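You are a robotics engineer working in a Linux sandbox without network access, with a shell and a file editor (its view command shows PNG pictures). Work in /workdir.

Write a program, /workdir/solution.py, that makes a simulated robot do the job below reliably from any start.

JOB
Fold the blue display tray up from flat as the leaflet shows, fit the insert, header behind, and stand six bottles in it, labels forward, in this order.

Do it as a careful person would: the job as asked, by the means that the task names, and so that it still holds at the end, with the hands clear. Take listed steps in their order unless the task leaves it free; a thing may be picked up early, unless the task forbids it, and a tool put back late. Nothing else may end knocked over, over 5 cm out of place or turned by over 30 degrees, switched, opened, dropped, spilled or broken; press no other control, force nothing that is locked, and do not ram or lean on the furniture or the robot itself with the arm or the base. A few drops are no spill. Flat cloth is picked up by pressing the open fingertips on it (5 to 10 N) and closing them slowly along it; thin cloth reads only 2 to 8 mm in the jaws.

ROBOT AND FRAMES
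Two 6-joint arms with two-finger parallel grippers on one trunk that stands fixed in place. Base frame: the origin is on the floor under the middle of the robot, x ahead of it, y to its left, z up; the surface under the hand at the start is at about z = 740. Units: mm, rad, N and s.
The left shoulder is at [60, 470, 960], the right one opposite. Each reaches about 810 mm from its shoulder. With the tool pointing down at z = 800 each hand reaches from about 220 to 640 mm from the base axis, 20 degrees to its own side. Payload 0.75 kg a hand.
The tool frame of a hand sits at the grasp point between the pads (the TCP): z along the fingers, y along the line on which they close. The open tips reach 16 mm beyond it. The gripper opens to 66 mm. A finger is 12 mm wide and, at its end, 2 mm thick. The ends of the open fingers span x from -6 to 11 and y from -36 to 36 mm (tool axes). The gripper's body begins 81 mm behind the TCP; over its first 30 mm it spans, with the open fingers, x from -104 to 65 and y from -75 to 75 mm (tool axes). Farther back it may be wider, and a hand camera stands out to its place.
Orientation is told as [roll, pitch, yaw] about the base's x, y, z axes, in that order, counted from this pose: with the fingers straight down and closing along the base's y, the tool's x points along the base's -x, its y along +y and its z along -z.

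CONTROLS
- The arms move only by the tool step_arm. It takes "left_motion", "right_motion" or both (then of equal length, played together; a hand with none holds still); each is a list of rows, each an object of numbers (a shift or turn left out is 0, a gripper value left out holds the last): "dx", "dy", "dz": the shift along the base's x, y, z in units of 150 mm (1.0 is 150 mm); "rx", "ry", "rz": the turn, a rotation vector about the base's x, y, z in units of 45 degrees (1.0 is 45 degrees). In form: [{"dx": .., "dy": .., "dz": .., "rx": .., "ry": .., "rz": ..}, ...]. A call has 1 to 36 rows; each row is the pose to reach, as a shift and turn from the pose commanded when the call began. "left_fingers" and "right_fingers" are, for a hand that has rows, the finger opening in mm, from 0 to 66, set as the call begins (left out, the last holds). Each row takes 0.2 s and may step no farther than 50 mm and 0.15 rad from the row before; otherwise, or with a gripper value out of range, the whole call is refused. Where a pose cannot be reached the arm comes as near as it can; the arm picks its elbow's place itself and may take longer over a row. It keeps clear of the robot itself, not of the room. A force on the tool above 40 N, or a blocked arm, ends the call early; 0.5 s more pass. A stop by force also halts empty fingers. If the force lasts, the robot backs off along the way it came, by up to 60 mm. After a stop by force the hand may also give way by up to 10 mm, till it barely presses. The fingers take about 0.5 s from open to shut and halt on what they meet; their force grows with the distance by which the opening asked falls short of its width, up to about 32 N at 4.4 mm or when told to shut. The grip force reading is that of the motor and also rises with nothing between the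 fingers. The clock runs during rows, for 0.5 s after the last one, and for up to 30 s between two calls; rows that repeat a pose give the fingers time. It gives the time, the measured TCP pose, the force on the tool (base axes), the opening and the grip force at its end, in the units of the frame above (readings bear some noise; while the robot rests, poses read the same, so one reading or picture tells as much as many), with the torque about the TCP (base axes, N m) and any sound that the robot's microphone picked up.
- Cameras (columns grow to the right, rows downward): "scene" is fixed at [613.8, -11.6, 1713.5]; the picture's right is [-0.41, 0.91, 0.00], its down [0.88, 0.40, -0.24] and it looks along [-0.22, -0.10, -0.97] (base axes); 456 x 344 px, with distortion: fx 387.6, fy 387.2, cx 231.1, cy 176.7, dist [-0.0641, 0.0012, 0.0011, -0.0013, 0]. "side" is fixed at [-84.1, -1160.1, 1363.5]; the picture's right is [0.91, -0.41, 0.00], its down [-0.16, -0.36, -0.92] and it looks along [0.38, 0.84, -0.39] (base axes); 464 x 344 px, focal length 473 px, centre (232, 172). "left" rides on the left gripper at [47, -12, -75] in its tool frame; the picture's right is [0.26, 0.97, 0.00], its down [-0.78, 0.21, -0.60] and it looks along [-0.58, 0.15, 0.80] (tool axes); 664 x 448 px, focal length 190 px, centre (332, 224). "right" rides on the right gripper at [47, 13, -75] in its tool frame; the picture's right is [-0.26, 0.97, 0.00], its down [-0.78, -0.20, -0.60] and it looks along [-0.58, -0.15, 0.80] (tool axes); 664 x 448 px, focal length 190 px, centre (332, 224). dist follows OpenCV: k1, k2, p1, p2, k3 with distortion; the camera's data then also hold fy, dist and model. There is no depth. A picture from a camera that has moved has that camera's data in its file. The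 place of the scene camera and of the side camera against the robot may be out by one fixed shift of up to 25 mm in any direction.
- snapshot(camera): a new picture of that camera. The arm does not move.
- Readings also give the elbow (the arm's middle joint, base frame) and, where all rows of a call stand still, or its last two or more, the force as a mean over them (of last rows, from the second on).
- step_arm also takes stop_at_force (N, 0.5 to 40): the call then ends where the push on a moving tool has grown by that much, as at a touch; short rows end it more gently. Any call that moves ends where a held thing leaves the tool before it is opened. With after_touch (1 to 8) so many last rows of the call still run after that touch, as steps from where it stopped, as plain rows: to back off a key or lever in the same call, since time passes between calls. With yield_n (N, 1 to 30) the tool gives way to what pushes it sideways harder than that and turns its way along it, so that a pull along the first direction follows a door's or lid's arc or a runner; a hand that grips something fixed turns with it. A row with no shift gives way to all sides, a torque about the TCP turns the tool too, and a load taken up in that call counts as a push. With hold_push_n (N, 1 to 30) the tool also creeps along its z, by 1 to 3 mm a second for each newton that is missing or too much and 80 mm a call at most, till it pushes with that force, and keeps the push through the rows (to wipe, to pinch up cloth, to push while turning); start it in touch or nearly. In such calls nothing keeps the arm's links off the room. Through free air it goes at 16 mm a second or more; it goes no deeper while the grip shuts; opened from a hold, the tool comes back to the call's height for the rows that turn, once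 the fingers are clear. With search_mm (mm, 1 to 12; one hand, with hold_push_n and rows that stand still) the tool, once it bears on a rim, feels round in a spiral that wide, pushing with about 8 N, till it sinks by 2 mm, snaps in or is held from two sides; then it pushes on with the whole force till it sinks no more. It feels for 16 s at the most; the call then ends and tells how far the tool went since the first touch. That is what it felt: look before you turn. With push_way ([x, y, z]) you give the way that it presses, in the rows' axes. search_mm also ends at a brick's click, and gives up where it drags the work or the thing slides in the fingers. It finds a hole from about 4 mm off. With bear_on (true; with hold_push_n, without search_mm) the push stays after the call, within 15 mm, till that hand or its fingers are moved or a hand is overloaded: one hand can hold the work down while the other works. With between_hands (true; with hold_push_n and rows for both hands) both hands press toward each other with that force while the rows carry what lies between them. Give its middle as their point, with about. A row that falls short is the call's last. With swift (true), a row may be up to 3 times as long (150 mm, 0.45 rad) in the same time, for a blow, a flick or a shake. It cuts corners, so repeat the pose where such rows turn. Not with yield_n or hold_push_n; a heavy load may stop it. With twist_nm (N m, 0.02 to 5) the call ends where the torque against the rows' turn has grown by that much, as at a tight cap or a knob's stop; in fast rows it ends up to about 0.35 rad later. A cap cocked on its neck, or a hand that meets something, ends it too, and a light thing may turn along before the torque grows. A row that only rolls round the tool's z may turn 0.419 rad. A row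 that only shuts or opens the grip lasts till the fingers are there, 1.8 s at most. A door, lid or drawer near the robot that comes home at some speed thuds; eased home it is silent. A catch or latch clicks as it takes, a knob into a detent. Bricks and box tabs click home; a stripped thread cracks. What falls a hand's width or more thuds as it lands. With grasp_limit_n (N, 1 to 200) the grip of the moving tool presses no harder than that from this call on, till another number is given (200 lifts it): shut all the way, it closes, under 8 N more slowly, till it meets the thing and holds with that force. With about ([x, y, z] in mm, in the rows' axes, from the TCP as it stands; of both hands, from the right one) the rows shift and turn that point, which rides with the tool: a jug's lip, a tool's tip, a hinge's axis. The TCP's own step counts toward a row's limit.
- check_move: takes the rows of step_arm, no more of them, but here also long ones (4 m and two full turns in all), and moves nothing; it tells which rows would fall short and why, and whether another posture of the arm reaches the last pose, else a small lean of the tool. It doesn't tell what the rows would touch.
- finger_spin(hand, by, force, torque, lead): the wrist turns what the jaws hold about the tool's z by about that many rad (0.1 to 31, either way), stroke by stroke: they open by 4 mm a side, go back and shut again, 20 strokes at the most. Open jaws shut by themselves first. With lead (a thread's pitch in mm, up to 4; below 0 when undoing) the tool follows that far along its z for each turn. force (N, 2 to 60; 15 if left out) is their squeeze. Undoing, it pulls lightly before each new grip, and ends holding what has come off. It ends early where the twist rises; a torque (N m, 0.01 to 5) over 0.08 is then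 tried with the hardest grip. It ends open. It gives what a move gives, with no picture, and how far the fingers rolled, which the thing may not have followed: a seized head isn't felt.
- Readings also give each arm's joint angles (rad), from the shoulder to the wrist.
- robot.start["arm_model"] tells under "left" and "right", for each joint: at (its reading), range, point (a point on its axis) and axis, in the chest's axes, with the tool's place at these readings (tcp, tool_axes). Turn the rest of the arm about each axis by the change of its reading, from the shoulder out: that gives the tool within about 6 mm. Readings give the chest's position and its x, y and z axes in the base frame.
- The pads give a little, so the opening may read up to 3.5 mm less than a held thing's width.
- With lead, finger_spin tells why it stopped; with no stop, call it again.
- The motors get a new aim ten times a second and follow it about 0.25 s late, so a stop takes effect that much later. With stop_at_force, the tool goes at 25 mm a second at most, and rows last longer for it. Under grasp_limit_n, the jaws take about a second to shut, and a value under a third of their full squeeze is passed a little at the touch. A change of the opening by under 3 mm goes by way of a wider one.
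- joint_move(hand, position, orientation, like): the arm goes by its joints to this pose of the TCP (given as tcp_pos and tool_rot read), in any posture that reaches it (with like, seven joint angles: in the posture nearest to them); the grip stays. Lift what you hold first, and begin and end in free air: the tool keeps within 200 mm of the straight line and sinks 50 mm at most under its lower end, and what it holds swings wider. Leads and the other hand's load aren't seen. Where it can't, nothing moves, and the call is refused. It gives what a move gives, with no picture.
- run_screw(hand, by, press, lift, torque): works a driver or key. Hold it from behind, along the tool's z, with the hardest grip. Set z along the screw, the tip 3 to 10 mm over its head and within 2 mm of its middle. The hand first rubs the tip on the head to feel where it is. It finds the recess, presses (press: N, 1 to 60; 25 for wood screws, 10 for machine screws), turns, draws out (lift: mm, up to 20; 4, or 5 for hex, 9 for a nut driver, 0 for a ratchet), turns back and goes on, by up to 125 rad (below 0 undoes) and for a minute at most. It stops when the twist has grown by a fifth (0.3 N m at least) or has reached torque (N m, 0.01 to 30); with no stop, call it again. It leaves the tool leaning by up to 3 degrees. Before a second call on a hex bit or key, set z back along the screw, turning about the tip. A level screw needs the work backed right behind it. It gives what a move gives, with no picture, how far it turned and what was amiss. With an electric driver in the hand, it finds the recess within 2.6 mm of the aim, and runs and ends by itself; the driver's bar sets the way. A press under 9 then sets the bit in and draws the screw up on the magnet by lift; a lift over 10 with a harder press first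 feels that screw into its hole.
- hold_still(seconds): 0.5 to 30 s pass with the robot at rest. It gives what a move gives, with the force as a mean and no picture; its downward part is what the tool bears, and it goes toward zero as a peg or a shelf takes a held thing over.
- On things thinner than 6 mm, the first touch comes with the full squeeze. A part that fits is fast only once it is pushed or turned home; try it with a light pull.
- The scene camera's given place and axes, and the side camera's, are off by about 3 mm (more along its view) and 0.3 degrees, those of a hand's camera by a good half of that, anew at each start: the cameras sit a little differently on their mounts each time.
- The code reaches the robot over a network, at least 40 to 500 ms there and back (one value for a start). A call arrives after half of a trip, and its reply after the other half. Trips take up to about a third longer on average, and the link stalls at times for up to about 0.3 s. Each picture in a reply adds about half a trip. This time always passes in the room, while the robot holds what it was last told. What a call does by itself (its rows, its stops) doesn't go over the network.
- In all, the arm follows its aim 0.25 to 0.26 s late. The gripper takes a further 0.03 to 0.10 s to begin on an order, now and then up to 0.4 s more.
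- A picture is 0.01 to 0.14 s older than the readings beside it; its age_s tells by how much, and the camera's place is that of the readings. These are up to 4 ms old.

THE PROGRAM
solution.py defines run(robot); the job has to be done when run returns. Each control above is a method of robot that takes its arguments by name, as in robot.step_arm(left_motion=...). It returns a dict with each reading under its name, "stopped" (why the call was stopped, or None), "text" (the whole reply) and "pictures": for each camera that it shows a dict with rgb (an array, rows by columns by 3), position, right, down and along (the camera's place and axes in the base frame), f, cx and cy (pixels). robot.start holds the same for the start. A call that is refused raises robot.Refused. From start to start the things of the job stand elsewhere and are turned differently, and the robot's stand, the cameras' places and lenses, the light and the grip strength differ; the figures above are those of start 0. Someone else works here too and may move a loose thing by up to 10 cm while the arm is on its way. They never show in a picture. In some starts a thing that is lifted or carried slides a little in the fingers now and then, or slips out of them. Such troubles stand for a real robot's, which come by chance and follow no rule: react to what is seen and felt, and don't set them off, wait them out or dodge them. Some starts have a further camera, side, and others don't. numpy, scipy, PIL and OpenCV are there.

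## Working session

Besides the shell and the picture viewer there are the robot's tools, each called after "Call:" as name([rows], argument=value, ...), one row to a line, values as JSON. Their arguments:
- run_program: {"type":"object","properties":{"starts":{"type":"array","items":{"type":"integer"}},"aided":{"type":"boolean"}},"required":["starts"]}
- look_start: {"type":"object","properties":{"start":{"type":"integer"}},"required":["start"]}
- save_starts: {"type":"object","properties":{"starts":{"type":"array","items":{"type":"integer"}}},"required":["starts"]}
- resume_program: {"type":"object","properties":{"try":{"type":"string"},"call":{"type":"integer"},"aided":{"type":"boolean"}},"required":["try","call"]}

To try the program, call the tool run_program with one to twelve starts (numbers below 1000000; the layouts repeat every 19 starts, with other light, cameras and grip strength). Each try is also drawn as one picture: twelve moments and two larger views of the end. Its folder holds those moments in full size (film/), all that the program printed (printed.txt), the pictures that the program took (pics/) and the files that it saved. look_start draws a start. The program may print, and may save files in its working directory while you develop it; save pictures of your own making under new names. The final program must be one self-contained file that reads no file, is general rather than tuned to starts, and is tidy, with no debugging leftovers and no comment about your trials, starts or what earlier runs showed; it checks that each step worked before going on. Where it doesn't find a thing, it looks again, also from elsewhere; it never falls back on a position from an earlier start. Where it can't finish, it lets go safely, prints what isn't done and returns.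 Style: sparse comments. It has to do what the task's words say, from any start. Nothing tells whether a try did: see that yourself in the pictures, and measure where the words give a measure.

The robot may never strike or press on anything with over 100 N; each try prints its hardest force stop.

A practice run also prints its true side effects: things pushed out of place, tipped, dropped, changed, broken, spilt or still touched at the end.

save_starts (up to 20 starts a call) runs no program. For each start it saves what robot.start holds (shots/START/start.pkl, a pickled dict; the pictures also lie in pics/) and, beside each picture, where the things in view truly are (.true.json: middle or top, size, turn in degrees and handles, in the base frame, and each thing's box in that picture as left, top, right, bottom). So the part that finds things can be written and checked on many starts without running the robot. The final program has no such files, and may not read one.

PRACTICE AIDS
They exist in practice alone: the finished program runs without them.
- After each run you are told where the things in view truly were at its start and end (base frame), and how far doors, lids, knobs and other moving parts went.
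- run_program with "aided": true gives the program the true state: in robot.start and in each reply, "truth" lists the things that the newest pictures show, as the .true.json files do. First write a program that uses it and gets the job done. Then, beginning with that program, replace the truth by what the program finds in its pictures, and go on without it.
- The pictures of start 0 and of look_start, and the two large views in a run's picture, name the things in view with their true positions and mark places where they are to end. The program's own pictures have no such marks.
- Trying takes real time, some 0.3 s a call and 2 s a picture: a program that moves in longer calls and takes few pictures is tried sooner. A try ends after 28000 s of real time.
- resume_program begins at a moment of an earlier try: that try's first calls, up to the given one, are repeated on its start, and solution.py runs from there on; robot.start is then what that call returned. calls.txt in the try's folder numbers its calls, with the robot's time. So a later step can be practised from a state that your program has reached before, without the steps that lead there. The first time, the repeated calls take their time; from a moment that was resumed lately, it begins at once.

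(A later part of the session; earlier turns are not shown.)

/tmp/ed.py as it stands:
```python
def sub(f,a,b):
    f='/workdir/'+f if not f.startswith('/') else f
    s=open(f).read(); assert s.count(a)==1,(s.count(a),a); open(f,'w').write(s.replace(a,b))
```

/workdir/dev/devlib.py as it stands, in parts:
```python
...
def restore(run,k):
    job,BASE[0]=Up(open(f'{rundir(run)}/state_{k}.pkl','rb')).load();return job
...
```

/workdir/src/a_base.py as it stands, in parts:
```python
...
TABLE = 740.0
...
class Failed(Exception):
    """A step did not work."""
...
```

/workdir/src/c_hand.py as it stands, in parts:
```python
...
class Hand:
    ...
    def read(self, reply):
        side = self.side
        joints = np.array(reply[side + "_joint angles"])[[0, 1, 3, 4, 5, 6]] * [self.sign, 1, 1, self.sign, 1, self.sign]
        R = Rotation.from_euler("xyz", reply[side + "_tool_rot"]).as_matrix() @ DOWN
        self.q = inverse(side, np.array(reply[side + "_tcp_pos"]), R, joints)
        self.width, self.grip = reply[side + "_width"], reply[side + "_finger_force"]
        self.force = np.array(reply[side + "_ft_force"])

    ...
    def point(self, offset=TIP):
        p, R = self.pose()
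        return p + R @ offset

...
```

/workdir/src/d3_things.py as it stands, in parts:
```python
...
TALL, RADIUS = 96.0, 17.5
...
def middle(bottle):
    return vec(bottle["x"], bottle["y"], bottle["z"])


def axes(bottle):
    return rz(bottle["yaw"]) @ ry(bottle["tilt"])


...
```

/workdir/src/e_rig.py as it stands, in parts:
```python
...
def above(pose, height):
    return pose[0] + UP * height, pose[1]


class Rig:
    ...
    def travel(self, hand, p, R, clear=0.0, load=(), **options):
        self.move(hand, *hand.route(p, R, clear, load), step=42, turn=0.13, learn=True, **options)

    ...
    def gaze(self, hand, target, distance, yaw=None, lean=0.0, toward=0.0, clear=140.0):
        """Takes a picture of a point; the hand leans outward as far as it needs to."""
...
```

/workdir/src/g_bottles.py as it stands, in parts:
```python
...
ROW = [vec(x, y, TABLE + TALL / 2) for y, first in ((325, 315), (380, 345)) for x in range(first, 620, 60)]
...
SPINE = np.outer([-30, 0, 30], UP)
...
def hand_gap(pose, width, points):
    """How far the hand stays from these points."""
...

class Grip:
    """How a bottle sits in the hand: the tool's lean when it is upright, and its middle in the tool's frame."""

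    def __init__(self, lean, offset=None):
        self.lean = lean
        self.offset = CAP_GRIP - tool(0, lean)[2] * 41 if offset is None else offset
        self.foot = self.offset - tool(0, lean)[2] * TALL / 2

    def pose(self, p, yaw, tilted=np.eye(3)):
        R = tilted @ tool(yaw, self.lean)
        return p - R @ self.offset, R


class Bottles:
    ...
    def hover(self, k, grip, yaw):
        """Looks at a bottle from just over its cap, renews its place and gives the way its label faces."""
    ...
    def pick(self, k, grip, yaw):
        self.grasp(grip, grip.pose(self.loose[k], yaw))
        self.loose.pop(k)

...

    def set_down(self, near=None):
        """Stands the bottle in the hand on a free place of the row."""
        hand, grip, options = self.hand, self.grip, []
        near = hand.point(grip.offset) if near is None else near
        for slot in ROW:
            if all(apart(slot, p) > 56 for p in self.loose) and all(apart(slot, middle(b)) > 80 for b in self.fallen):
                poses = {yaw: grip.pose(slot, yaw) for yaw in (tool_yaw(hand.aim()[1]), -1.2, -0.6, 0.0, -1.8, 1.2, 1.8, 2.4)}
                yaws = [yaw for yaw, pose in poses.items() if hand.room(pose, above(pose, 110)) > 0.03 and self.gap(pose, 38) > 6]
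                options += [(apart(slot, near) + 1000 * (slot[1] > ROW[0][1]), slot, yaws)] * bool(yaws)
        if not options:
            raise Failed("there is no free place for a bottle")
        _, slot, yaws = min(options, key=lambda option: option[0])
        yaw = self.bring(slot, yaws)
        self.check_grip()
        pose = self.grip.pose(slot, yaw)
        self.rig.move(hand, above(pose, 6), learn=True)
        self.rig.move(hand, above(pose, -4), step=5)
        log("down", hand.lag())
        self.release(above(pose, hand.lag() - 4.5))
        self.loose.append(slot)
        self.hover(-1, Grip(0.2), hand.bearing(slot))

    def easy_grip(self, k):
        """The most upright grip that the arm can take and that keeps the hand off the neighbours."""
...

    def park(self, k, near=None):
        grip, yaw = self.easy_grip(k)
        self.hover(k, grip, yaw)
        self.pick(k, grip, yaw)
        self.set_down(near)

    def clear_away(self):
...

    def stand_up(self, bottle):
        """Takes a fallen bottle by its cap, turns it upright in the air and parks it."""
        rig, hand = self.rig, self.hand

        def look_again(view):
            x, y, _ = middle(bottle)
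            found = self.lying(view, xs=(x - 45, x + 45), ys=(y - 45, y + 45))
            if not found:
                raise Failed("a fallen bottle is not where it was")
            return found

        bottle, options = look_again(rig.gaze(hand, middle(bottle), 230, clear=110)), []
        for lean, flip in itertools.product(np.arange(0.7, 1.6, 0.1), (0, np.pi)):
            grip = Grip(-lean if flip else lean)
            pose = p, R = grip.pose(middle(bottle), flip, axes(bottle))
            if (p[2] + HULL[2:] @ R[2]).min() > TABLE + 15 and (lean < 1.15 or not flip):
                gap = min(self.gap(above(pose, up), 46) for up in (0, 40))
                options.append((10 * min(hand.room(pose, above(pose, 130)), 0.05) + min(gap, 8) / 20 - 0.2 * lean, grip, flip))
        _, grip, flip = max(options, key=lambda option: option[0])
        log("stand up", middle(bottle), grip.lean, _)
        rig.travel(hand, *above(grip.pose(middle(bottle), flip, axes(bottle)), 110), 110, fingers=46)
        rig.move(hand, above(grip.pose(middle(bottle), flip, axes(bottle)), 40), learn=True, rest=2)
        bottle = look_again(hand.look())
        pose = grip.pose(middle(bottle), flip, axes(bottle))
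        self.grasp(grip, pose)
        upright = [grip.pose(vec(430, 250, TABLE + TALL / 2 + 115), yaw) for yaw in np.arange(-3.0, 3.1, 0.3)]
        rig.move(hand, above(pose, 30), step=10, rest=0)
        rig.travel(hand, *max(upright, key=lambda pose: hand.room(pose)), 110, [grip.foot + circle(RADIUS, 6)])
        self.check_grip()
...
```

```bash
cd /workdir && cat dev/devlib.py && cat src/c_hand.py
```

```text
import pickle,glob,sys,os,contextlib,traceback,time,json
exec(''.join(open(f).read() for f in sorted(glob.glob('/workdir/src/*.py'))))
np.set_printoptions(suppress=True,precision=1,linewidth=170)
ROBOT=[None];BASE=[0]
class Rec:
    def __init__(s,robot):
        s.robot=robot;s.start=robot.start;s.Refused=robot.Refused;s.log=[('start',{},robot.start,None)];s.last=robot.start;s.known={}
    def __getattr__(s,name):
        f=getattr(s.robot,name)
        def g(**kw):
            r=f(**kw); s.log.append((name,kw,r,None));s.last=r
            if name!='snapshot':
                ex=[l for l in r['text'].split('\n') if l and not l.startswith(('left_','right_','time','chest','left joints','right joints','stops so far'))]
                if ex or r['stopped']: print('   !!',ncall(),(r['stopped'] or '')[:80],[e[:130] for e in ex if not e.startswith('stopped')])
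            return r
        return g
    def save(s): pickle.dump([None]*BASE[0]+s.log,open('log.pkl','wb'))
def ncall(): return BASE[0]+len(ROBOT[0].log)-1
def truth(r,name): return [t for t in r.get('truth',[]) if t['name']==name]
def brief(r):
    t=truth(r,'blue display tray')
    return ' '.join('%s=%.0f'%(''.join(w[0] for w in t['name'].split()[3:]),t['now']) for t in r.get('truth',[]) if abs(t.get('now',0))>1.5)+(' @%d,%d,%d %d t%s'%(*t[0]['centre'],t[0]['yaw'],t[0]['tilt']) if t else '')
def log(*a):
    if ROBOT[0] is None: return print(*a)
    r=ROBOT[0];print(ncall(),*a,*(['|',brief(r.last)[:110]] if a[0] in('see','find') else []))
def tell(s): return '%.1f %.1f %.1f '%(s['x'],s['y'],np.degrees(s['yaw']))+' '.join('%s=%.1f'%(''.join(w[0] for w in k.split()),np.degrees(s[k])) for k in CREASES if abs(s[k])>.02)
class Pk(pickle.Pickler):
    def persistent_id(s,o):
        if o is ROBOT[0] and o is not None: return 'robot'
        if isinstance(o,type) and globals().get(o.__name__) is o and o.__module__==Hand.__module__: return o.__name__
class Up(pickle.Unpickler):
    def persistent_load(s,n): return ROBOT[0] if n=='robot' else globals()[n]
def keep(job,k):
    for v,_,_ in job.sightings: v.rgb=v.soft=v.free=None
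    Pk(open(f'state_{k}.pkl','wb')).dump((job,ncall()));print('## step',k,'call',ncall(),'cpu %d'%time.process_time())
def rundir(run): return f'/workdir/runs/{run}' if run and os.path.isdir(f'/workdir/runs/{run}') else sorted(glob.glob(f'/workdir/runs/{run}*'))[-1]
def restore(run,k):
    job,BASE[0]=Up(open(f'{rundir(run)}/state_{k}.pkl','rb')).load();return job
def dev_run(robot,main):
    robot=ROBOT[0]=Rec(robot)
    try:
        with contextlib.redirect_stdout(open('out.txt','w',buffering=1)):
            try: main(robot)
            except Exception: print(''.join(l for l in traceback.format_exc().splitlines(True) if not l.startswith('    '))[-700:])
    finally: robot.save()
def getlog(run): return pickle.load(open(rundir(run)+'/log.pkl','rb'))
def save_sheet(ims,cols=2,scale=1):
    sys.path.insert(0,'/workdir/dev');from util import montage;montage(ims,cols,'/workdir/pics/sheet.png',scale)
def sheet(run,ids=None,cam=None,scale=1,cols=3,crop=None):
    ims=[]
    for i,e in enumerate(getlog(run)):
        if e and e[0]=='snapshot' and (ids is None or i in ids) and (cam is None or e[1]['camera']==cam):
            im=np.array(e[2]['pictures'][e[1]['camera']]['rgb'])
            if crop: im=im[crop[1]:crop[3],crop[0]:crop[2]].copy()
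            cv2.putText(im,str(i),(3,16),0,.55,(255,0,0),2);ims.append(im)
    save_sheet(ims,cols,scale)
def load_view(L,i,rig):
    n,kw,r,_=L[i];cam=kw['camera'];pic=r['pictures'][cam]
    if cam in('scene','side'): return View(pic)
    h=getattr(rig,cam);h.read([x[2] for x in L[:i] if x and "left_joint angles" in x[2]][-1]);v=View(pic,*h.camera(h.q,h.cal));v.free=finger_mask(v,h.mount,h.width);v.hand=h;v.q=h.q;return v
def overlay(v,polys,weight=None):
    im=v.rgb.copy()
    if weight is not None: im[weight<.5]//=2
    m=(draw(v,polys,1)>.5).astype(np.uint8);im[(m-cv2.erode(m,np.ones((3,3),np.uint8)))>0]=(255,0,0);return im
def shot(k):
    s=pickle.load(open(f'/workdir/shots/{k}/start.pkl','rb'));T={}
    for f in glob.glob(f'/workdir/shots/{k}/pics/*.true.json'):
        for t in json.load(open(f))['things']: T[t['name'],tuple(t['centre'])]=t
    return s,list(T.values())
def hand_boxes(w):
    B=[((-24,-77,-100),(24,77,-77)),((-120,-26,-142),(-40,26,-97)),((25,-25,-93),(66,25,-72)),((-42,-35,-200),(35,35,-100))]
    for s in (1,-1):
        for z0,z1,x0,x1,t in ((4,16,-4,11,7),(-10,4,-10,14,13),(-30,-10,-17,18,21),(-77,-30,-27,28,26)):
            y=sorted((s*w/2,s*(w/2+t)));B.append(((x0,y[0],z0),(x1,y[1],z1)))
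    return np.array(B,float)
def hands_gap(a,wa,b,wb):
    g=np.stack(np.meshgrid(*[np.linspace(0,1,5)]*3),-1).reshape(-1,3);best=1e9
    for (p,R),w,(p2,R2),w2 in ((a,wa,b,wb),(b,wb,a,wa)):
        B=hand_boxes(w);P=(B[:,None,0]+(B[:,None,1]-B[:,None,0])*g).reshape(-1,3);P=(P@R.T+p-p2)@R2;C=hand_boxes(w2)
        best=min(best,np.linalg.norm(np.maximum(np.maximum(C[:,None,0]-P,P-C[:,None,1]),0),axis=-1).min())
    return best
def play(robot,run=None,first=0,last=99,at=None,prep=None):
    job=restore(run,first) if run else Job(robot)
    if run:
        for k,v in vars(Bottles(job.rig)).items(): vars(job.bottles).setdefault(k,v)
    if at:
        BASE[0]=at
        for h in job.rig.hands: h.read(robot.start);h.resync()
        if prep: exec(prep)
        _sb(job)
    for k,(name,step) in enumerate(job.steps()):
        if first<=k<=last:
            if not job.attempt(name,step): return print('GAVE UP',name)
            keep(job,k+1)

_sb=Job.stand_back
def sb(s):
    print('   FAIL at',ncall(),[(f.name,f.lineno) for f in traceback.extract_tb(sys.exc_info()[2])][1:]);_sb(s)
Job.stand_back=sb

def calls(run,a,b,state=None,side=None):
    L=getlog(run);rig=restore(run,state or 1).rig
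    for i in range(a,b+1):
        name,kw,r,_=L[i]
        if name!='step_arm': print(i,name,kw);continue
        sd='left' if 'left_motion' in kw else 'right';h=getattr(rig,sd);h.read(r);p,R=h.pose()
        print(i,sd[0],len(kw[sd+'_motion']),kw.get(sd+'_fingers'),kw.get('grasp_limit_n'),h.point()-UP*TABLE,'w%.1f g%.0f'%(h.width,h.grip),h.force,brief(r)[-60:],(r['stopped'] or '')[:40],r.get('heard') or '')


# ---------------------------------------------------------------- hands

PLAY = vec(3.6, 11.3, 7.6, 2, 1.5, 4) * 1e-3
SAG = vec(2.4, 2.5, 14, 7) * 1e-3
GIVE = vec(4, 4, 4, 8, 4, 8) * 1e-3
HULL = np.array([(4, y, 16) for y in (-35, 35)] + [(x, y, -77) for x in (-24, 24) for y in (-77, 77)]
                + [(x, y, z) for x, z in ((66, -72), (-120, -97)) for y in (-26, 26)], float)


def pieces(a, b, step, turn):
    return int(np.ceil(max(1, np.linalg.norm(b[0] - a[0]) / step, np.linalg.norm(logm(b[1] @ a[1].T)) / turn)))


def between(a, b, n):
    spin = logm(b[1] @ a[1].T)
    return [(a[0] + (b[0] - a[0]) * k / n, expm(spin * k / n) @ a[1]) for k in range(1, n + 1)]


class Hand:
    """One arm. Poses are true poses; friction and sag in the joints are made up for."""

    def __init__(self, robot, side):
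        self.robot, self.side = robot, side
        self.sign = 1 if side == "right" else -1
        self.cal = np.zeros(len(CAL_SD))
        self.q = None
        self.read(robot.start)
        p, R = forward(side, self.q - np.r_[0, SAG * gravity(side, self.q), 0])
        self.command, self.goal = (p, DOWN if np.linalg.norm(logm(R @ DOWN.T)) < 0.04 else R), self.q.copy()
        self.way = np.zeros(6)
        self.push, self.contact, self.loading = np.zeros(3), TIP, False
        self.mount = fit_mount(robot.start["pictures"][side], side, self.width)

    def read(self, reply):
        side = self.side
        joints = np.array(reply[side + "_joint angles"])[[0, 1, 3, 4, 5, 6]] * [self.sign, 1, 1, self.sign, 1, self.sign]
        R = Rotation.from_euler("xyz", reply[side + "_tool_rot"]).as_matrix() @ DOWN
        self.q = inverse(side, np.array(reply[side + "_tcp_pos"]), R, joints)
        self.width, self.grip = reply[side + "_width"], reply[side + "_finger_force"]
        self.force = np.array(reply[side + "_ft_force"])

    def pose(self):
        return actual(self.side, self.q, self.cal)

    def aim(self):
        return actual(self.side, self.goal, self.cal)

    def point(self, offset=TIP):
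        p, R = self.pose()
        return p + R @ offset

    def joints(self, p, R, near=None):
        """The joint readings at which the tool is truly at this pose."""
        q = inverse(self.side, p, R, near)
        for _ in range(4):
            (pr, Rr), (pa, Ra) = forward(self.side, q), actual(self.side, q, self.cal)
            q = inverse(self.side, pr + p - pa, R @ Ra.T @ Rr, q)
        return q

    def room(self, *poses):
        """How far the joints stay from their limits, and elbow and wrist from being straight, in all these poses."""
        Q = np.array([self.joints(*pose) for pose in poses])
        straight = min((Q[:, 2].min() - Q_LOW[2]) / 3, Q[:, 4].min() - 0.2)
        return min((Q - Q_LOW).min(), (Q_HIGH - Q).min(), straight, 1.9 - abs(Q[:, 3]).max())

    def plan(self, poses, step=30.0, turn=0.12):
        """Joint goals along straight lines through the poses."""
        last, goals = self.aim(), [self.goal]
        for pose in poses:
            for p, R in between(last, pose, pieces(last, pose, step, turn)):
                goals.append(self.joints(p, R, goals[-1]))
                if not in_range(goals[-1], -0.03):
                    raise Failed(f"the {self.side} arm cannot reach {np.round(p)}")
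            last = pose
        return goals[1:]

    def route(self, p, R, clear=0.0, load=()):
        """Poses on a way up, across and down; across, no part of the hand or its load is lower than clear."""
        hull = np.vstack([HULL, *load])

        def raised(p, R):
            return p + UP * max(TABLE + clear - (p[2] + hull @ R[2]).min(), 0), R

        first, last = raised(*self.aim()), raised(p, R)
        q0, q1 = self.joints(*first, self.goal), self.joints(*last)
        w0, w1 = chain(self.side, q0)[1], chain(self.side, q1)[1]
        n, poses = int(max(abs(q1 - q0)[3:].max() / 0.3, np.linalg.norm(w1 - w0) / 90)) + 1, [first]
        for t in np.arange(1, n) / n:
            q = inverse(self.side, w0 + (w1 - w0) * t - UP * HAND, DOWN)
            q[3:] = (q0 + (q1 - q0) * t)[3:]
            poses.append(raised(*actual(self.side, q, self.cal)))
        return poses + [last, (p, R)]

    def torques(self, q):
        """What the joints must add (N m) for the hand to push with the force wanted."""
        def work(q):
            p, R = forward(self.side, q)
            return (p + R @ self.contact) @ self.push / 1000
        return jacobian(work, q, np.full(6, 1e-5))[1] if self.push.any() else np.zeros(6)

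    def bear(self, force=(0, 0, 0), contact=None):
        """From the next move on, this point of the hand pushes with that force."""
        self.push, self.contact = np.array(force, float), self.contact if contact is None else contact
        self.loading = self.push.any()

    def lead(self, q):
        """The command for a joint goal; each joint is led by its sag and by its friction's dead band."""
        torque = self.torques(q)
        if self.loading:
            loaded = np.minimum(abs(torque) / 0.5, 1)
            self.way = self.way * (1 - loaded) + np.sign(torque) * loaded
        else:
            self.way = np.clip(self.way + (q - self.goal) / 0.001, -1, 1)
        self.goal, self.loading = q, False
        led = q + self.way * PLAY + torque * GIVE
        led[1:5] -= SAG * gravity(self.side, q)
        return forward(self.side, np.clip(led, Q_LOW, Q_HIGH))

    def rows(self, commands):
        (p0, R0), self.command = self.command, commands[-1]
        values = [[*(p - p0) / 150, *logm(R @ R0.T) / (np.pi / 4)] for p, R in commands]
        return [dict(zip(("dx", "dy", "dz", "rx", "ry", "rz"), map(float, v))) for v in values]

    def learn(self, focus=TIP):
        """Takes what the hand, at rest in free air, still lacks of its goal as an error of the command."""
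        (p, R), (p1, R1) = self.aim(), self.pose()
        if np.linalg.norm(logm(R @ R1.T)) < 0.02:
            p1, R1 = p1 + (R1 - R) @ focus, R
        self.command = self.command[0] + p1 - p, R1 @ R.T @ self.command[1]
        self.goal = self.joints(p1, R1, self.goal)

    def resync(self, command=None):
        """Plans on from where the hand is; after a stop, that is its command too."""
        self.command, self.goal, self.way = command or forward(self.side, self.q), self.q.copy(), np.zeros(6)
        self.bear()

    def lag(self):
        """How far the fingertips stand above their goal."""
        p, R = self.aim()
        return (self.point() - p - R @ TIP)[2]

    def bearing(self, p):
        """The heading from the shoulder to a point."""
        return np.arctan2(*(p - SHOULDER[self.side])[1::-1])

    def glide(self, first, last, pivot):
        """The room and the poses of the best level way: the pivot goes straight, the hand turns about the upright."""
        a, b = (p + R @ pivot for p, R in (first, last))
        turn, ways = heading(last[1] @ first[1].T), []
        for spin in (turn, turn - 2 * np.pi * np.sign(turn + 1e-9)):
            turned = [(t, rz(spin * ramp(t, 0.15, 0.9)) @ first[1]) for t in np.linspace(0, 1, 5 + int(abs(spin) / 0.3))]
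            poses = [(a + (b - a) * t - R @ pivot, R) for t, R in turned[:-1]] + [last]
            jump = abs(np.diff([self.joints(*pose)[5] for pose in poses])).max()
            ways.append((self.room(*poses) - (jump > 2) - 0.001 * abs(spin), poses))
            if ways[0][0] > 0.05:
                break
        return max(ways, key=lambda way: way[0])

    def look(self):
        pic = self.robot.snapshot(camera=self.side)["pictures"][self.side]
        view = View(pic, *self.camera(self.q, self.cal))
        view.hand, view.q, view.free = self, self.q.copy(), finger_mask(view, self.mount, self.width)
        return view

    def camera(self, q, cal):
        p, R = actual(self.side, q, cal)
        return p + R @ self.mount[0], R @ self.mount[1]
```

```bash
cd /workdir && sed -n 1,70p runs/064_start241/out.txt | cut -c1-200; ls runs/064_start241 runs/064_start241/pics | head -60
```

```text
5 sight right [ 436.3 -148.    -0.9] 1.00
5 cal 1 [ 410.8 -120.3   -0.9] [0.1]
7 sight right [ 410.7 -124.4   -0.9] 0.99
7 cal 1 [ 408.8 -119.5   -0.9] [0.1 0.2]
9 sight right [ 408.3 -120.2   -0.9] 0.99
9 cal 1 [ 408.5 -119.    -0.9] [0.2 0.1 0.1]
12 sight left [ 422.6 -124.7   -1. ] 1.00
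12 cal 1 [ 416.6 -128.1   -1. ] [0.2 0.1 0.1 0.4]
14 sight left [ 419.1 -127.9   -1. ] 0.99
14 cal 1 [ 417.5 -130.1   -1. ] [0.2 0.1 0.1 0.3 0.2]
16 sight left [ 417.4 -131.3   -1. ] 0.99
16 cal 1 [ 418.5 -130.9   -1. ] [0.2 0.1 0.1 0.5 0.2 0.4]
## step 1 call 17 cpu 5
21 lying []
21 survey 5 0
23 lying []
23 survey 5 0
25 survey 6 0
27 hover [ 0.8 -0.5  0. ]
31 picked 27.5 33.1
31 bring low
33 tilt 0.065 0.064 -0.002
33 grip 0.065 0.000 [0.1 0.1 0.2] [0.1 0.1 0.2]
35 down 3.890806758063569
39 hover [2.1 0.4 0. ]
41 hover [ 0.2 -2.   0. ]
45 picked 26.8 33.4
45 bring low
47 tilt 0.047 0.045 0.009
47 grip 0.047 0.000 [ 0.8  0.2 -0.7] [ 0.8  0.2 -0.7]
49 down 5.150049823878007
53 hover [ 1.6 -1.7  0. ]
55 hover [ 0.5 -0.1  0. ]
59 picked 27.0 32.6
59 bring low
61 tilt 0.067 0.066 0.009
61 grip 0.067 0.000 [ 0.8 -0.1 -0. ] [ 0.8 -0.1 -0. ]
63 down 4.652139443511658
67 hover [ 1.2 -2.7  0. ]
69 hover [0.4 0.9 0. ]
73 picked 27.2 33.0
73 bring low
   !! 74 stopped in row 7 (left hand): the held thing left the tool; the commanded pose i []
moving the bottles aside: stopped in row 7 (left hand): the held thing left the tool; the commanded pose is now the measured one
   FAIL at 74 [('clear_bottles', 2007), ('clear_away', 1708), ('park', 1702), ('set_down', 1678), ('bring', 1655), ('carry', 1646), ('move', 917)]
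82 lying [(array([541.9, 265.2, 757.5]), 120, 0.66), (array([535.7, 261.2, 757.5]), 103, 0.69)]
82 survey 5 0
84 lying [(array([537.8, 262.1, 757.5]), 111, 0.47)]
84 survey 5 1
86 lying [(array([538.3, 261.8, 757.5]), 110, 0.58), (array([537.6, 261.5, 757.5]), 109, 0.58)]
86 stand up [537.6 261.5 757.5] -0.7 -0.515
89 lying [(array([539.4, 259.2, 757.5]), 111, 0.77)]
   !! 90 stopped in row 3 (left hand): the force on the tool passed its limit at 44 N (th []
moving the bottles aside: stopped in row 3 (left hand): the force on the tool passed its limit at 44 N (the readings are from after the stop); the commanded pose is now the measured one
   FAIL at 90 [('clear_bottles', 2007), ('clear_away', 1706), ('survey', 1588), ('stand_up', 1734), ('grasp', 1607), ('move', 917)]
   !! 91  ['heard: crash']
98 lying [(array([538.3, 264.2, 757.5]), 107, 0.65), (array([502.3, 309.4, 757.5]), 320, -0.37), (array([528.5, 314.3, 757.5]), 270, -0.02)]
98 survey 3 0
100 lying [(array([538. , 261.7, 757.5]), 109, 0.52)]
100 survey 4 1
102 lying [(array([538.6, 264.8, 757.5]), 106, 0.56), (array([508.9, 312.7, 757.5]), 313, -0.03)]
102 survey 4 1
104 lying [(array([538.5, 262.8, 757.5]), 111, 0.53), (array([517.5, 376.7, 757.5]), -7, -0.0)]
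104 survey 4 1
106 lying []
106 survey 5 1
108 lying [(array([537.7, 261.8, 757.5]), 111, 0.36), (array([531. , 260.2, 757.5]), 77, -0.2)]
108 stand up [537.7 261.8 757.5] -0.7 -0.515
111 lying [(array([540. , 256.1, 757.5]), 107, 0.25), (array([535.1, 255. , 757.5]), 100, 0.22)]
   !! 115 stopped in row 2 (left hand): the force on the tool passed its limit at 45 N (th []
runs/064_start241:
calls.txt
film
film.png
log.pkl
out.txt
pics
printed.txt
solution.py
state_1.pkl

runs/064_start241/pics:
000_left.json
000_left.png
000_right.json
000_right.png
000_scene.json
000_scene.png
000_side.json
000_side.png
004_scene.json
004_scene.png
006_right.json
006_right.png
009_right.json
009_right.png
012_right.json
012_right.png
016_left.json
016_left.png
018_left.json
018_left.png
021_left.json
021_left.png
025_scene.json
025_scene.png
027_left.json
027_left.png
030_left.json
030_left.png
033_left.json
033_left.png
035_left.json
035_left.png
042_left.json
042_left.png
050_left.json
050_left.png
052_left.json
052_left.png
060_left.json
060_left.png
067_left.json
067_left.png
069_left.json
069_left.png
077_left.json
077_left.png
084_left.json
084_left.png
```

```bash
cd /workdir && cp -r src dev/src_064 && cat /tmp/ed.py && python3 - <<'E'
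import sys; sys.path.insert(0,'/tmp')
from ed import sub
f='/workdir/src/g_bottles.py'
sub(f,'''class Grip:
''','''def hinders(p, way):
    """Whether a bottle standing at this place is too near the hand on its way."""
    return any(hand_gap(pose, 46, p + SPINE) < RADIUS + 5 for pose in way)


class Grip:
''')
sub(f,'''    def set_down(self, near=None):
        """Stands the bottle in the hand on a free place of the row."""
        hand, grip, options = self.hand, self.grip, []
        near = hand.point(grip.offset) if near is None else near
        for slot in ROW:
''','''    def set_down(self, near=None, way=()):
        """Stands the bottle in the hand on a free place of the row, off a way that the hand is to take."""
        hand, grip, options = self.hand, self.grip, []
        near = hand.point(grip.offset) if near is None else near
        for slot in (slot for slot in ROW if not hinders(slot, way)):
''')
sub(f,'''    def park(self, k, near=None):
        grip, yaw = self.easy_grip(k)
        self.hover(k, grip, yaw)
        self.pick(k, grip, yaw)
        self.set_down(near)
''','''    def park(self, k, near=None, way=()):
        grip, yaw = self.easy_grip(k)
        self.hover(k, grip, yaw)
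        self.pick(k, grip, yaw)
        self.set_down(near, way)
''')
sub(f,'''    def stand_up(self, bottle):
''','''    def lying_grip(self, bottle):
        """The grip on a fallen bottle's cap that is hindered least, and the hand's way down to it."""
        options = []
        for lean, flip in itertools.product(np.arange(0.7, 1.6, 0.1), (0, np.pi)):
            grip = Grip(-lean if flip else lean)
            pose = p, R = grip.pose(middle(bottle), flip, axes(bottle))
            way = [above(pose, up) for up in (0, 20, 40, 70)]
            room, gap = self.hand.room(pose, above(pose, 130)), min(self.gap(pose, 46, *self.loose) for pose in way)
            if (p[2] + HULL[2:] @ R[2]).min() > TABLE + 15 and (lean < 1.15 or not flip) and room > 0 and gap > 0:
                crowd = sum(hinders(other, way) for other in self.loose)
                options.append((10 * min(room, 0.05) + min(gap, 8) / 20 - 0.2 * lean - 0.4 * crowd, grip, flip, way))
        if not options:
            raise Failed("a fallen bottle lies out of reach")
        return max(options, key=lambda option: option[0])[1:]

    def stand_up(self, bottle):
''')
a=open(f).read()
i=a.index("        bottle, options = look_again(rig.gaze(hand, middle(bottle), 230, clear=110)), []")
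j=a.index("        rig.travel(hand, *above(grip.pose(middle(bottle), flip, axes(bottle)), 110), 110, fingers=46)")
a=a[:i]+'''        bottle = look_again(rig.gaze(hand, middle(bottle), 230, clear=110))
        grip, flip, way = self.lying_grip(bottle)
        log("stand up", middle(bottle), grip.lean, [p for p in self.loose if hinders(p, way)])
        self.fallen.append(bottle)
        for k in reversed(range(len(self.loose))):
            if hinders(self.loose[k], way):
                self.park(k, way=way)
        self.fallen.pop()
'''+a[j:]
open(f,'w').write(a)
E
sed -n '/def lying_grip/,/def pick_by_label/p' src/g_bottles.py; sed -n 72,82p runs/064_start241/calls.txt | cut -c1-150
```

```text
def sub(f,a,b):
    f='/workdir/'+f if not f.startswith('/') else f
    s=open(f).read(); assert s.count(a)==1,(s.count(a),a); open(f,'w').write(s.replace(a,b))
    def lying_grip(self, bottle):
        """The grip on a fallen bottle's cap that is hindered least, and the hand's way down to it."""
        options = []
        for lean, flip in itertools.product(np.arange(0.7, 1.6, 0.1), (0, np.pi)):
            grip = Grip(-lean if flip else lean)
            pose = p, R = grip.pose(middle(bottle), flip, axes(bottle))
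            way = [above(pose, up) for up in (0, 20, 40, 70)]
            room, gap = self.hand.room(pose, above(pose, 130)), min(self.gap(pose, 46, *self.loose) for pose in way)
            if (p[2] + HULL[2:] @ R[2]).min() > TABLE + 15 and (lean < 1.15 or not flip) and room > 0 and gap > 0:
                crowd = sum(hinders(other, way) for other in self.loose)
                options.append((10 * min(room, 0.05) + min(gap, 8) / 20 - 0.2 * lean - 0.4 * crowd, grip, flip, way))
        if not options:
            raise Failed("a fallen bottle lies out of reach")
        return max(options, key=lambda option: option[0])[1:]

    def stand_up(self, bottle):
        """Takes a fallen bottle by its cap, turns it upright in the air and parks it."""
        rig, hand = self.rig, self.hand

        def look_again(view):
            x, y, _ = middle(bottle)
            found = self.lying(view, xs=(x - 45, x + 45), ys=(y - 45, y + 45))
            if not found:
                raise Failed("a fallen bottle is not where it was")
            return found

        bottle = look_again(rig.gaze(hand, middle(bottle), 230, clear=110))
        grip, flip, way = self.lying_grip(bottle)
        log("stand up", middle(bottle), grip.lean, [p for p in self.loose if hinders(p, way)])
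        self.fallen.append(bottle)
        for k in reversed(range(len(self.loose))):
            if hinders(self.loose[k], way):
                self.park(k, way=way)
        self.fallen.pop()
        rig.travel(hand, *above(grip.pose(middle(bottle), flip, axes(bottle)), 110), 110, fingers=46)
        rig.move(hand, above(grip.pose(middle(bottle), flip, axes(bottle)), 40), learn=True, rest=2)
        bottle = look_again(hand.look())
        pose = grip.pose(middle(bottle), flip, axes(bottle))
        self.grasp(grip, pose)
        upright = [grip.pose(vec(430, 250, TABLE + TALL / 2 + 115), yaw) for yaw in np.arange(-3.0, 3.1, 0.3)]
        rig.move(hand, above(pose, 30), step=10, rest=0)
        rig.travel(hand, *max(upright, key=lambda pose: hand.room(pose)), 110, [grip.foot + circle(RADIUS, 6)])
        self.check_grip()
        self.set_down()

    def pick_by_label(self, k):
72 119.8 s step_arm
73 121.2 s step_arm
74 123.4 s step_arm
75 124.5 s step_arm
76 125.7 s step_arm
77 129.3 s step_arm
78 130.7 s step_arm
79 132.1 s step_arm
80 132.2 s snapshot
81 135.7 s step_arm
82 135.8 s snapshot
```

```bash
cd /workdir && python3 - <<'E'
import sys; sys.path.insert(0,'/tmp')
from ed import sub
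sub('/workdir/src/g_bottles.py','and room > 0 and gap > 0:','and room > -0.02 and gap > 0:')
E
./sol "'064_start241',1,1,79"; cat solution.py; cat o brief
```

```text
exec(open('/workdir/dev/devlib.py').read())
def run(robot): dev_run(robot,lambda r:play(r,'064_start241',1,1,79))
#!/bin/bash
for d in $(ls -d /workdir/runs/$(ls /workdir/runs | tail -1 | cut -c1-3)_*); do echo "== $d"; cut -c1-${W:-200} $d/out.txt; done
#!/bin/bash
cd /workdir; n=${1:-$(ls runs | tail -1 | cut -c1-3)}
for d in runs/${n}_*; do echo "== $d $(grep '## step' $d/out.txt | tail -1)"; grep -E "FAIL|GAVE|Error|^[a-z].*: |!!" $d/out.txt | grep -v "heard: click, click" | cut -c1-${W:-170} | head -${N:-8}; done
```

Call:
resume_program(try="064_start241", call=79, aided=true)

```text
start 241: the program ran to its end; ended at 246 s after 73 calls; force stops 0; side effects: none; picture: runs/065_start241/film.png
truly, at the start (base frame, mm): blue display tray middle [417.0, -132.0, 741.0], turned 124.0 degrees; white display insert middle [397.0, -450.0, 802.0], turned 60.0 degrees; syrup bottle middle [381.0, 111.0, 788.0], turned -40.0 degrees; syrup bottle middle [379.0, 272.0, 788.0], turned -171.0 degrees; syrup bottle middle [519.0, 83.0, 788.0], turned -57.0 degrees; syrup bottle middle [310.0, 175.0, 788.0], turned 131.0 degrees; syrup bottle middle [523.0, 191.0, 788.0], turned -95.0 degrees; syrup bottle middle [404.0, 191.0, 788.0], turned -156.0 degrees; blue display tray right back ear middle [287.0, -82.0, 741.0], turned to -0.0 degrees (shut 90.0, open 0.0); blue display tray back wall middle [349.0, -178.0, 741.0], turned to -0.0 degrees (shut 90.0, open 0.0); blue display tray right outer wall middle [354.0, -37.0, 741.0], turned to 0.0 degrees (shut 90.0, open 0.0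); blue display tray right wall top middle [339.0, -15.0, 741.0], turned to -0.0 degrees (shut 90.0, open 0.0); blue display tray right inner wall middle [325.0, 6.0, 741.0], turned to -0.0 degrees (shut 90.0, open 0.0); blue display tray right front ear middle [421.0, 7.0, 741.0], turned to -0.0 degrees (shut 90.0, open 0.0); blue display tray front wall middle [486.0, -86.0, 741.0], turned to -0.0 degrees (shut 90.0, open 0.0); blue display tray left back ear middle [414.0, -271.0, 741.0], turned to 0.0 degrees (shut 90.0, open 0.0)
truly, at the end (base frame, mm): blue display tray middle [417.0, -132.0, 741.0], turned 124.0 degrees; white display insert middle [397.0, -450.0, 802.0], turned 60.0 degrees; syrup bottle middle [317.0, 323.0, 788.0], turned -40.0 degrees; syrup bottle middle [377.0, 325.0, 788.0], turned -171.0 degrees; syrup bottle middle [555.0, 323.0, 788.0], turned -57.0 degrees; syrup bottle middle [496.0, 326.0, 788.0], turned 46.0 degrees; syrup bottle middle [617.0, 325.0, 788.0], turned -94.0 degrees; syrup bottle middle [436.0, 322.0, 788.0], turned -155.0 degrees; blue display tray left back ear middle [414.0, -271.0, 741.0], turned to 0.0 degrees (shut 90.0, open 0.0)
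truly, parts that move: blue display tray right back ear turns from 90 (shut) to 0 (open) degrees: -0 at the start, -0 to -0 on the way, -0 at the end; blue display tray back wall turns from 90 (shut) to 0 (open) degrees: -0 at the start, -0 to -0 on the way, -0 at the end; blue display tray right outer wall turns from 90 (shut) to 0 (open) degrees: 0 at the start, 0 to 0 on the way, 0 at the end; blue display tray right wall top turns from 90 (shut) to 0 (open) degrees: -0 at the start, -0 to -0 on the way, -0 at the end; blue display tray right inner wall turns from 90 (shut) to 0 (open) degrees: -0 at the start, -0 to -0 on the way, -0 at the end; blue display tray right front ear turns from 90 (shut) to 0 (open) degrees: -0 at the start, -0 to -0 on the way, -0 at the end; blue display tray front wall turns from 90 (shut) to 0 (open) degrees: -0 at the start, -0 to -0 on the way, -0 at the end; blue display tray left back ear turns from 90 (shut) to 0 (open) degrees: 0 at the start, 0 to 0 on the way, 0 at the end
```

```bash
cd /workdir && ./o | head -70; cat runs/065_start241/calls.txt | wc -l
```

```text
== /workdir/runs/065_start241
85 lying [(array([537.4, 262.5, 757.5]), 107, 0.73)]
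85 survey 5 0
87 lying [(array([538.9, 262.1, 757.5]), 111, 0.45), (array([537.4, 261.4, 757.5]), 108, 0.45)]
87 survey 5 1
89 lying [(array([538.3, 261.5, 757.5]), 110, 0.65)]
89 stand up [538.3 261.5 757.5] 1.4999999999999998 [array([556.4, 324. , 788. ])]
91 hover [ 0.  -1.1  0. ]
95 picked 26.9 32.2
95 bring HIGH
97 tilt 0.053 0.055 -0.003
97 grip 0.053 0.000 [ 0.5 -0.1 -1.7] [ 0.5 -0.1 -1.7]
99 down 6.1434500635804845
103 hover [ 3.7 -0.2  0. ]
106 lying [(array([539. , 261.7, 757.5]), 111, 0.51)]
110 picked 27.0 33.0
114 tilt 0.162 0.139 -0.141
114 grip 0.162 0.000 [-0.7  0.2  0.1] [-0.7  0.2  0.1]
114 bring HIGH
116 tilt 0.152 0.137 -0.130
116 grip 0.152 0.000 [ 0.2 -0.3 -0.7] [ 0.2 -0.3 -0.7]
118 down 6.248595646567459
122 hover [1.5 1.7 0. ]
124 hover [-0.4  2.1  0. ]
129 picked 26.9 32.5
129 bring low
131 tilt 0.055 0.054 0.010
131 grip 0.055 0.000 [-0.8 -0.  -3.3] [-0.8 -0.  -3.3]
133 down 4.765271158590046
137 hover [ 1.9 -0.9  0. ]
139 hover [-0.8  0.4  0. ]
143 picked 26.9 33.1
143 bring low
145 tilt 0.101 0.097 0.046
145 grip 0.101 0.000 [-3.3  0.6 -2.9] [-3.3  0.6 -2.9]
147 down 3.7114474743991828
151 hover [ 1.  -1.8  0. ]
## step 2 call 152 cpu 7
152
```

```bash
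cd /workdir && sed -n '/^def standing/,/^def bottle_faces/p' src/d3_things.py; grep -n "^TALL\|RADIUS *=\|TALL" src/*.py | head -4; cat > /tmp/t1.py <<'E'
exec(open('/workdir/dev/devlib.py').read())
job=restore('064_start241',1);b=job.bottles;hand=b.hand
b.loose=[];b.fallen=[]
for y in (80,180,280,380,450):
    row=[]
    for x in (260,320,400,480,560,640,690):
        s=''
        for yaw in np.arange(0,6.28,np.pi/6):
            bt=dict(x=x,y=y,z=TABLE+RADIUS,yaw=yaw,tilt=np.pi/2)
            try:
                g,f,w=b.lying_grip(bt); r=hand.room(w[0],above(w[0],130)); s+='.' if r>0.02 else 'o'
            except Failed: s+='X'
        row.append(s)
    print(y,' '.join(row))
E
time python3 /tmp/t1.py
```

```text
def standing(x, y, floor=0.0):
    return dict(x=x, y=y, z=TABLE + floor + TALL / 2, yaw=0.0, tilt=0.0)


def middle(bottle):
    return vec(bottle["x"], bottle["y"], bottle["z"])


def axes(bottle):
    return rz(bottle["yaw"]) @ ry(bottle["tilt"])


def bottle_faces(bottle, eye):
src/d3_things.py:5:TALL, RADIUS = 96.0, 17.5
src/d3_things.py:8:BOTTLE = [(np.vstack([circle(r, 28, z - TALL / 2) for r, z in rings]), value) for rings, value in BOTTLE]
src/d3_things.py:12:    return dict(x=x, y=y, z=TABLE + floor + TALL / 2, yaw=0.0, tilt=0.0)
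src/d3_things.py:43:        return np.array([view.at(image, X + axis * (z - TALL / 2) + r * (np.cos(a) * facing + np.sin(a) * beside))
80 ....X....... ....X....... ............ XX......XXXX XXX....XXXXX XXXX...XXXXX XXXXo.XXXXXX
180 ....X....... ............ ............ .....X...... XX.......XXX XXXX....XXXX XXXX...XXXXX
280 ............ .....X...... .....X...... .....o...... X..........X XXX.....XXXX XXXX....XXXX
380 .....oo..... ............ ............ ............ ............ XXX......XXX XXXX....XXXX
450 .....oX..... ......X..... ......X..... ......X..... ......X..... XXX.......XX XXXX.....XXX
real	0m10.593s
user	0m10.705s
sys	0m0.051s
```

```bash
cd /workdir && grep -n "Q_LOW\|Q_HIGH" src/a_base.py; sed -n 1,10p src/d3_things.py; cat > /tmp/t2.py <<'E'
exec(open('/workdir/dev/devlib.py').read())
job=restore('064_start241',1);b=job.bottles;hand=b.hand
np.set_printoptions(precision=2)
for x,y in ((400,280),(560,180)):
  for yaw in np.radians([130,140,150,160,170] if x==400 else [-60,-30,0,30]):
    bt=dict(x=x,y=y,z=TABLE+RADIUS,yaw=yaw,tilt=np.pi/2)
    print(x,y,round(np.degrees(yaw)))
    for flip in (0,np.pi):
        s=''
        for lean in np.arange(0.7,2.3,0.1):
            g=Grip(-lean if flip else lean);pose=p,R=g.pose(middle(bt),flip,axes(bt))
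            s+='%5.2f%s'%(hand.room(pose,above(pose,130)),' ' if (p[2]+HULL[2:]@R[2]).min()>TABLE+15 else '*')
        print('  ',int(flip),s)
E
time python3 /tmp/t2.py; grep -l "stand up" runs/0[5-6]*/out.txt | head -20; grep -h "stand up" runs/0[4-6]*/out.txt | cut -c1-100
```

```text
75:Q_LOW = vec(-3.0, -1.75, 0.33, -2.95, -1.75, -2.95)
76:Q_HIGH = vec(3.0, 1.19, 3.0, 2.95, 2.12, 2.95)
110:    return bool(np.all(q > Q_LOW + margin) and np.all(q < Q_HIGH - margin))


# ---------------------------------------------------------------- bottles

TALL, RADIUS = 96.0, 17.5
BOTTLE = [([(14.5, 0), (17, 2), (17.5, 9)], 1), ([(17.6, 9), (17.6, 68.3)], 0),
          ([(17.5, 68.3), (17, 72), (15, 75.5), (11.8, 78)], 1), ([(11.6, 78), (11.6, 82)], 1), ([(14, 82), (14, 95), (13, 96)], 0)]
BOTTLE = [(np.vstack([circle(r, 28, z - TALL / 2) for r, z in rings]), value) for rings, value in BOTTLE]


400 280 130
   0 -0.50*-0.47*-0.40 -0.23  0.04  0.00  0.07  0.18  0.29  0.23  0.17  0.13  0.10  0.08  0.07  0.06 
   3 -0.49 -0.45 -0.36 -0.16  0.03  0.01  0.09  0.21  0.34  0.47  0.52  0.49  0.47  0.44  0.42  0.39 
400 280 140
   0 -0.85*-0.84*-0.80 -0.70 -0.40 -0.09  0.01  0.11  0.07  0.04  0.01 -0.01 -0.02 -0.03 -0.04 -0.04 
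   3 -0.84 -0.82 -0.77 -0.64 -0.21 -0.08  0.05  0.19  0.33  0.47  0.52  0.49  0.47  0.44  0.41  0.39 
400 280 150
   0 -1.20*-1.20*-1.19 -1.19 -1.17 -0.17 -0.14 -0.14 -0.14 -0.15 -0.15 -0.15 -0.15 -0.15 -0.15 -0.15 
   3 -1.19 -1.19 -1.18 -1.17 -1.13 -0.13  0.03  0.18  0.33  0.47  0.52  0.49  0.46  0.44  0.41  0.38 
400 280 160
   0 -0.94*-0.93*-0.89 -0.80 -0.52 -0.10  0.01  0.01 -0.02 -0.05 -0.08 -0.09 -0.11 -0.12 -0.12 -0.13 
   3 -0.94 -0.93 -0.88 -0.77 -0.37 -0.09  0.04  0.19  0.33  0.47  0.52  0.49  0.47  0.44  0.41  0.39 
400 280 170
   0 -0.59*-0.56*-0.49 -0.34  0.03 -0.01  0.06  0.18  0.19  0.14  0.08  0.05  0.02 -0.00 -0.01 -0.02 
   3 -0.59 -0.55 -0.47 -0.28  0.02 -0.00  0.08  0.21  0.34  0.47  0.52  0.49  0.47  0.44  0.42  0.39 
560 180 -60
   0 -0.31*-0.26*-0.25 -0.23 -0.22 -0.20 -0.19 -0.19 -0.18 -0.18 -0.13  0.10  0.17  0.23  0.27  0.30 
   3 -0.31 -0.26 -0.24 -0.22 -0.21 -0.20 -0.19 -0.19 -0.18 -0.14  0.03  0.14  0.20  0.25  0.29  0.30 
560 180 -30
   0 -0.40*-0.32*-0.25 -0.23 -0.22 -0.20 -0.19 -0.19 -0.18 -0.18 -0.13  0.10  0.18  0.24  0.26  0.08 
   3 -0.40 -0.32 -0.24 -0.22 -0.21 -0.20 -0.19 -0.18 -0.18 -0.18 -0.16 -0.16 -0.16 -0.16 -0.17 -0.18 
560 180 0
   0 -0.31*-0.26*-0.25 -0.23 -0.22 -0.20 -0.19 -0.19 -0.18 -0.18 -0.13  0.10  0.17  0.23  0.27  0.30 
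   3 -0.31 -0.26 -0.24 -0.22 -0.21 -0.20 -0.19 -0.18 -0.18 -0.14  0.03  0.14  0.20  0.25  0.29  0.31 
560 180 30
   0 -0.29*-0.27*-0.25 -0.23 -0.22 -0.21 -0.20 -0.19 -0.18 -0.13  0.01  0.10  0.14  0.18  0.19  0.20 
   3 -0.28 -0.26 -0.24 -0.23 -0.21 -0.20 -0.19 -0.19 -0.18 -0.13  0.06  0.12  0.16  0.19  0.20  0.20 
runs/052_start2/out.txt
runs/064_start241/out.txt
runs/065_start241/out.txt
40 stand up [429.2 172.2 757.5] -0.7999999999999999 0.74
65 stand up [434.3 182.5 757.5] 0.8999999999999999 0.72
86 stand up [537.6 261.5 757.5] -0.7 -0.515
108 stand up [537.7 261.8 757.5] -0.7 -0.515
141 stand up [538.7 261.9 757.5] 1.4999999999999998 0.6000000000000001
89 stand up [538.3 261.5 757.5] 1.4999999999999998 [array([556.4, 324. , 788. ])]
real	0m0.706s
user	0m0.876s
sys	0m0.028s
```

```bash
cd /workdir && grep -n -B32 -A3 "does not go" runs/064_start244/out.txt | cut -c1-170; grep -B22 -A3 "does not go" runs/064_start321/out.txt | cut -c1-170; cat dev/entries.py
```

```text
191-512 hole 4 [ 0.6 -2.1  0. ] 1.8 -1
192-516 entered 0.7 [ 0.3 -0.2]
193-517 seated 2.1
194-520 stands [ 0.1 -0.5] 0.05
195-## step 15 call 520 cpu 34
196-522 hover [-1.7 -0.5  0. ]
197-524 hover [-0.6  0.   0. ]
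198-528 picked 27.3 32.7
199-528 bring low
200-530 tilt 0.073 0.073 0.017
201-530 grip 0.073 0.000 [-1.4 -0.   1.1] [-1.4 -0.   1.1]
202-532 tilt 0.070 0.070 0.006
203-532 grip 0.070 0.000 [ 0.  -0.  -0.1] [ 0.  -0.  -0.1]
204-532 hole 2 [-0.1  0.3  0. ] 1.7 -0
205-536 entered 1.0 [-0.9 -0.5]
206-537 seated 2.2
207-540 stands [-0.7 -0.7] 0.06
208-## step 16 call 540 cpu 34
209-542 hover [-2.6  1.   0. ]
210-544 hover [0.  0.2 0. ]
211-548 picked 27.0 33.0
212-548 bring low
213-550 tilt 0.063 0.063 0.014
214-550 grip 0.063 0.000 [-0.6  0.2 -0. ] [-0.6  0.2 -0. ]
215-552 tilt 0.047 0.049 0.008
216-552 grip 0.047 0.000 [-0.1 -0.1  0.1] [-0.1 -0.1  0.1]
217-552 hole 5 [ 0.6 -0.3 -0. ] 1.0 -4
218-557 entered 11.2 [ 3.5 -3.5]
219-561 entered 9.0 [ 4.9 -1.3]
220-565 entered 8.3 [ 7.  -1.8]
221-569 entered 8.8 [5.1 0.4]
222-572 entered 9.3 [ 5.2 -2.8]
223:bottle 6: a bottle does not go into its hole
224-   FAIL at 572 [('add_bottle', 2090), ('stand_in', 1809)]
225-573 bring low
226-575 tilt 0.151 0.114 0.045
483 insert grip 2.875 [-0.3  1.3 -2.1] [-0.5  0.2  0.4]
485 insert grip 2.875 [ 0.1  0.2 -0.4] [-0.2  0.1  0. ]
488 insert entered 3.6267768159090785 [ 1.8  0.2 39.2]
489 insert down 5.520832738678315
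494 in tray 6.0 [353.2  36.3 741.6]
## step 11 call 495 cpu 31
497 insert 8.0 5.9 (array([352.8,  36. , 741.6]), -90)
499 hover [1.8 0.5 0. ]
501 hover [-0.  -0.8  0. ]
503 hover [-0.5  0.   0. ]
507 picked 27.4 25.1
507 bring low
509 tilt 0.053 0.051 0.002
509 grip 0.053 0.000 [-0.3  0.2  2.3] [-0.3  0.2  2.3]
511 tilt 0.051 0.051 0.004
511 grip 0.051 0.000 [ 0.2 -0.1 -1. ] [ 0.2 -0.1 -1. ]
511 hole 0 [ 0.  -0.2  0. ] 5.4 -3
515 entered 10.9 [ 3.9 -2.8]
520 entered 10.3 [ 2.3 -1.3]
523 entered 10.5 [ 6.5 -1.6]
527 entered 8.8 [ 5.1 -2.6]
530 entered 8.0 [ 9.6 -3.1]
bottle 1: a bottle does not go into its hole
   FAIL at 530 [('add_bottle', 2090), ('stand_in', 1809)]
531 bring low
533 tilt 0.153 0.145 0.031
exec(open('/workdir/dev/devlib.py').read())
import re
for d in sorted(glob.glob('/workdir/runs/%s_*'%sys.argv[1])):
    run=os.path.basename(d);L=getlog(run);lines=open(d+'/out.txt').read().split('\n')
    for k,l in enumerate(lines):
        m=re.match(r'(\d+) entered (\S+)',l)
        if not m: continue
        i=int(m[1]);h=[x for x in lines[:k] if re.match(r'\d+ hole ',x)][-1];n=int(h.split()[2])
        g=[x for x in lines[:k] if re.match(r'\d+ grip ',x)][-1]
        out=[]
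        for j in (i-1,i):
            r=L[j][2];t=truth(r,'white display insert')[0];R=rz(rad(t['yaw']));c=vec(*t['centre'])
            b=max(truth(r,'syrup bottle'),key=lambda b:b['centre'][2])
            out.append('%s z%d t%s'%(((vec(*b['centre'])-c)@R)[:2]-HOLES[n,:2],b['centre'][2]-790,b['tilt']))
        print(run[-3:],i,'hole',n,'lag',m[2],*out,'|',' '.join(h.split()[3:]),'|',g.split(']')[0].split('[')[1], '<<<<'*(float(m[2])>4))
print(t,b)
```

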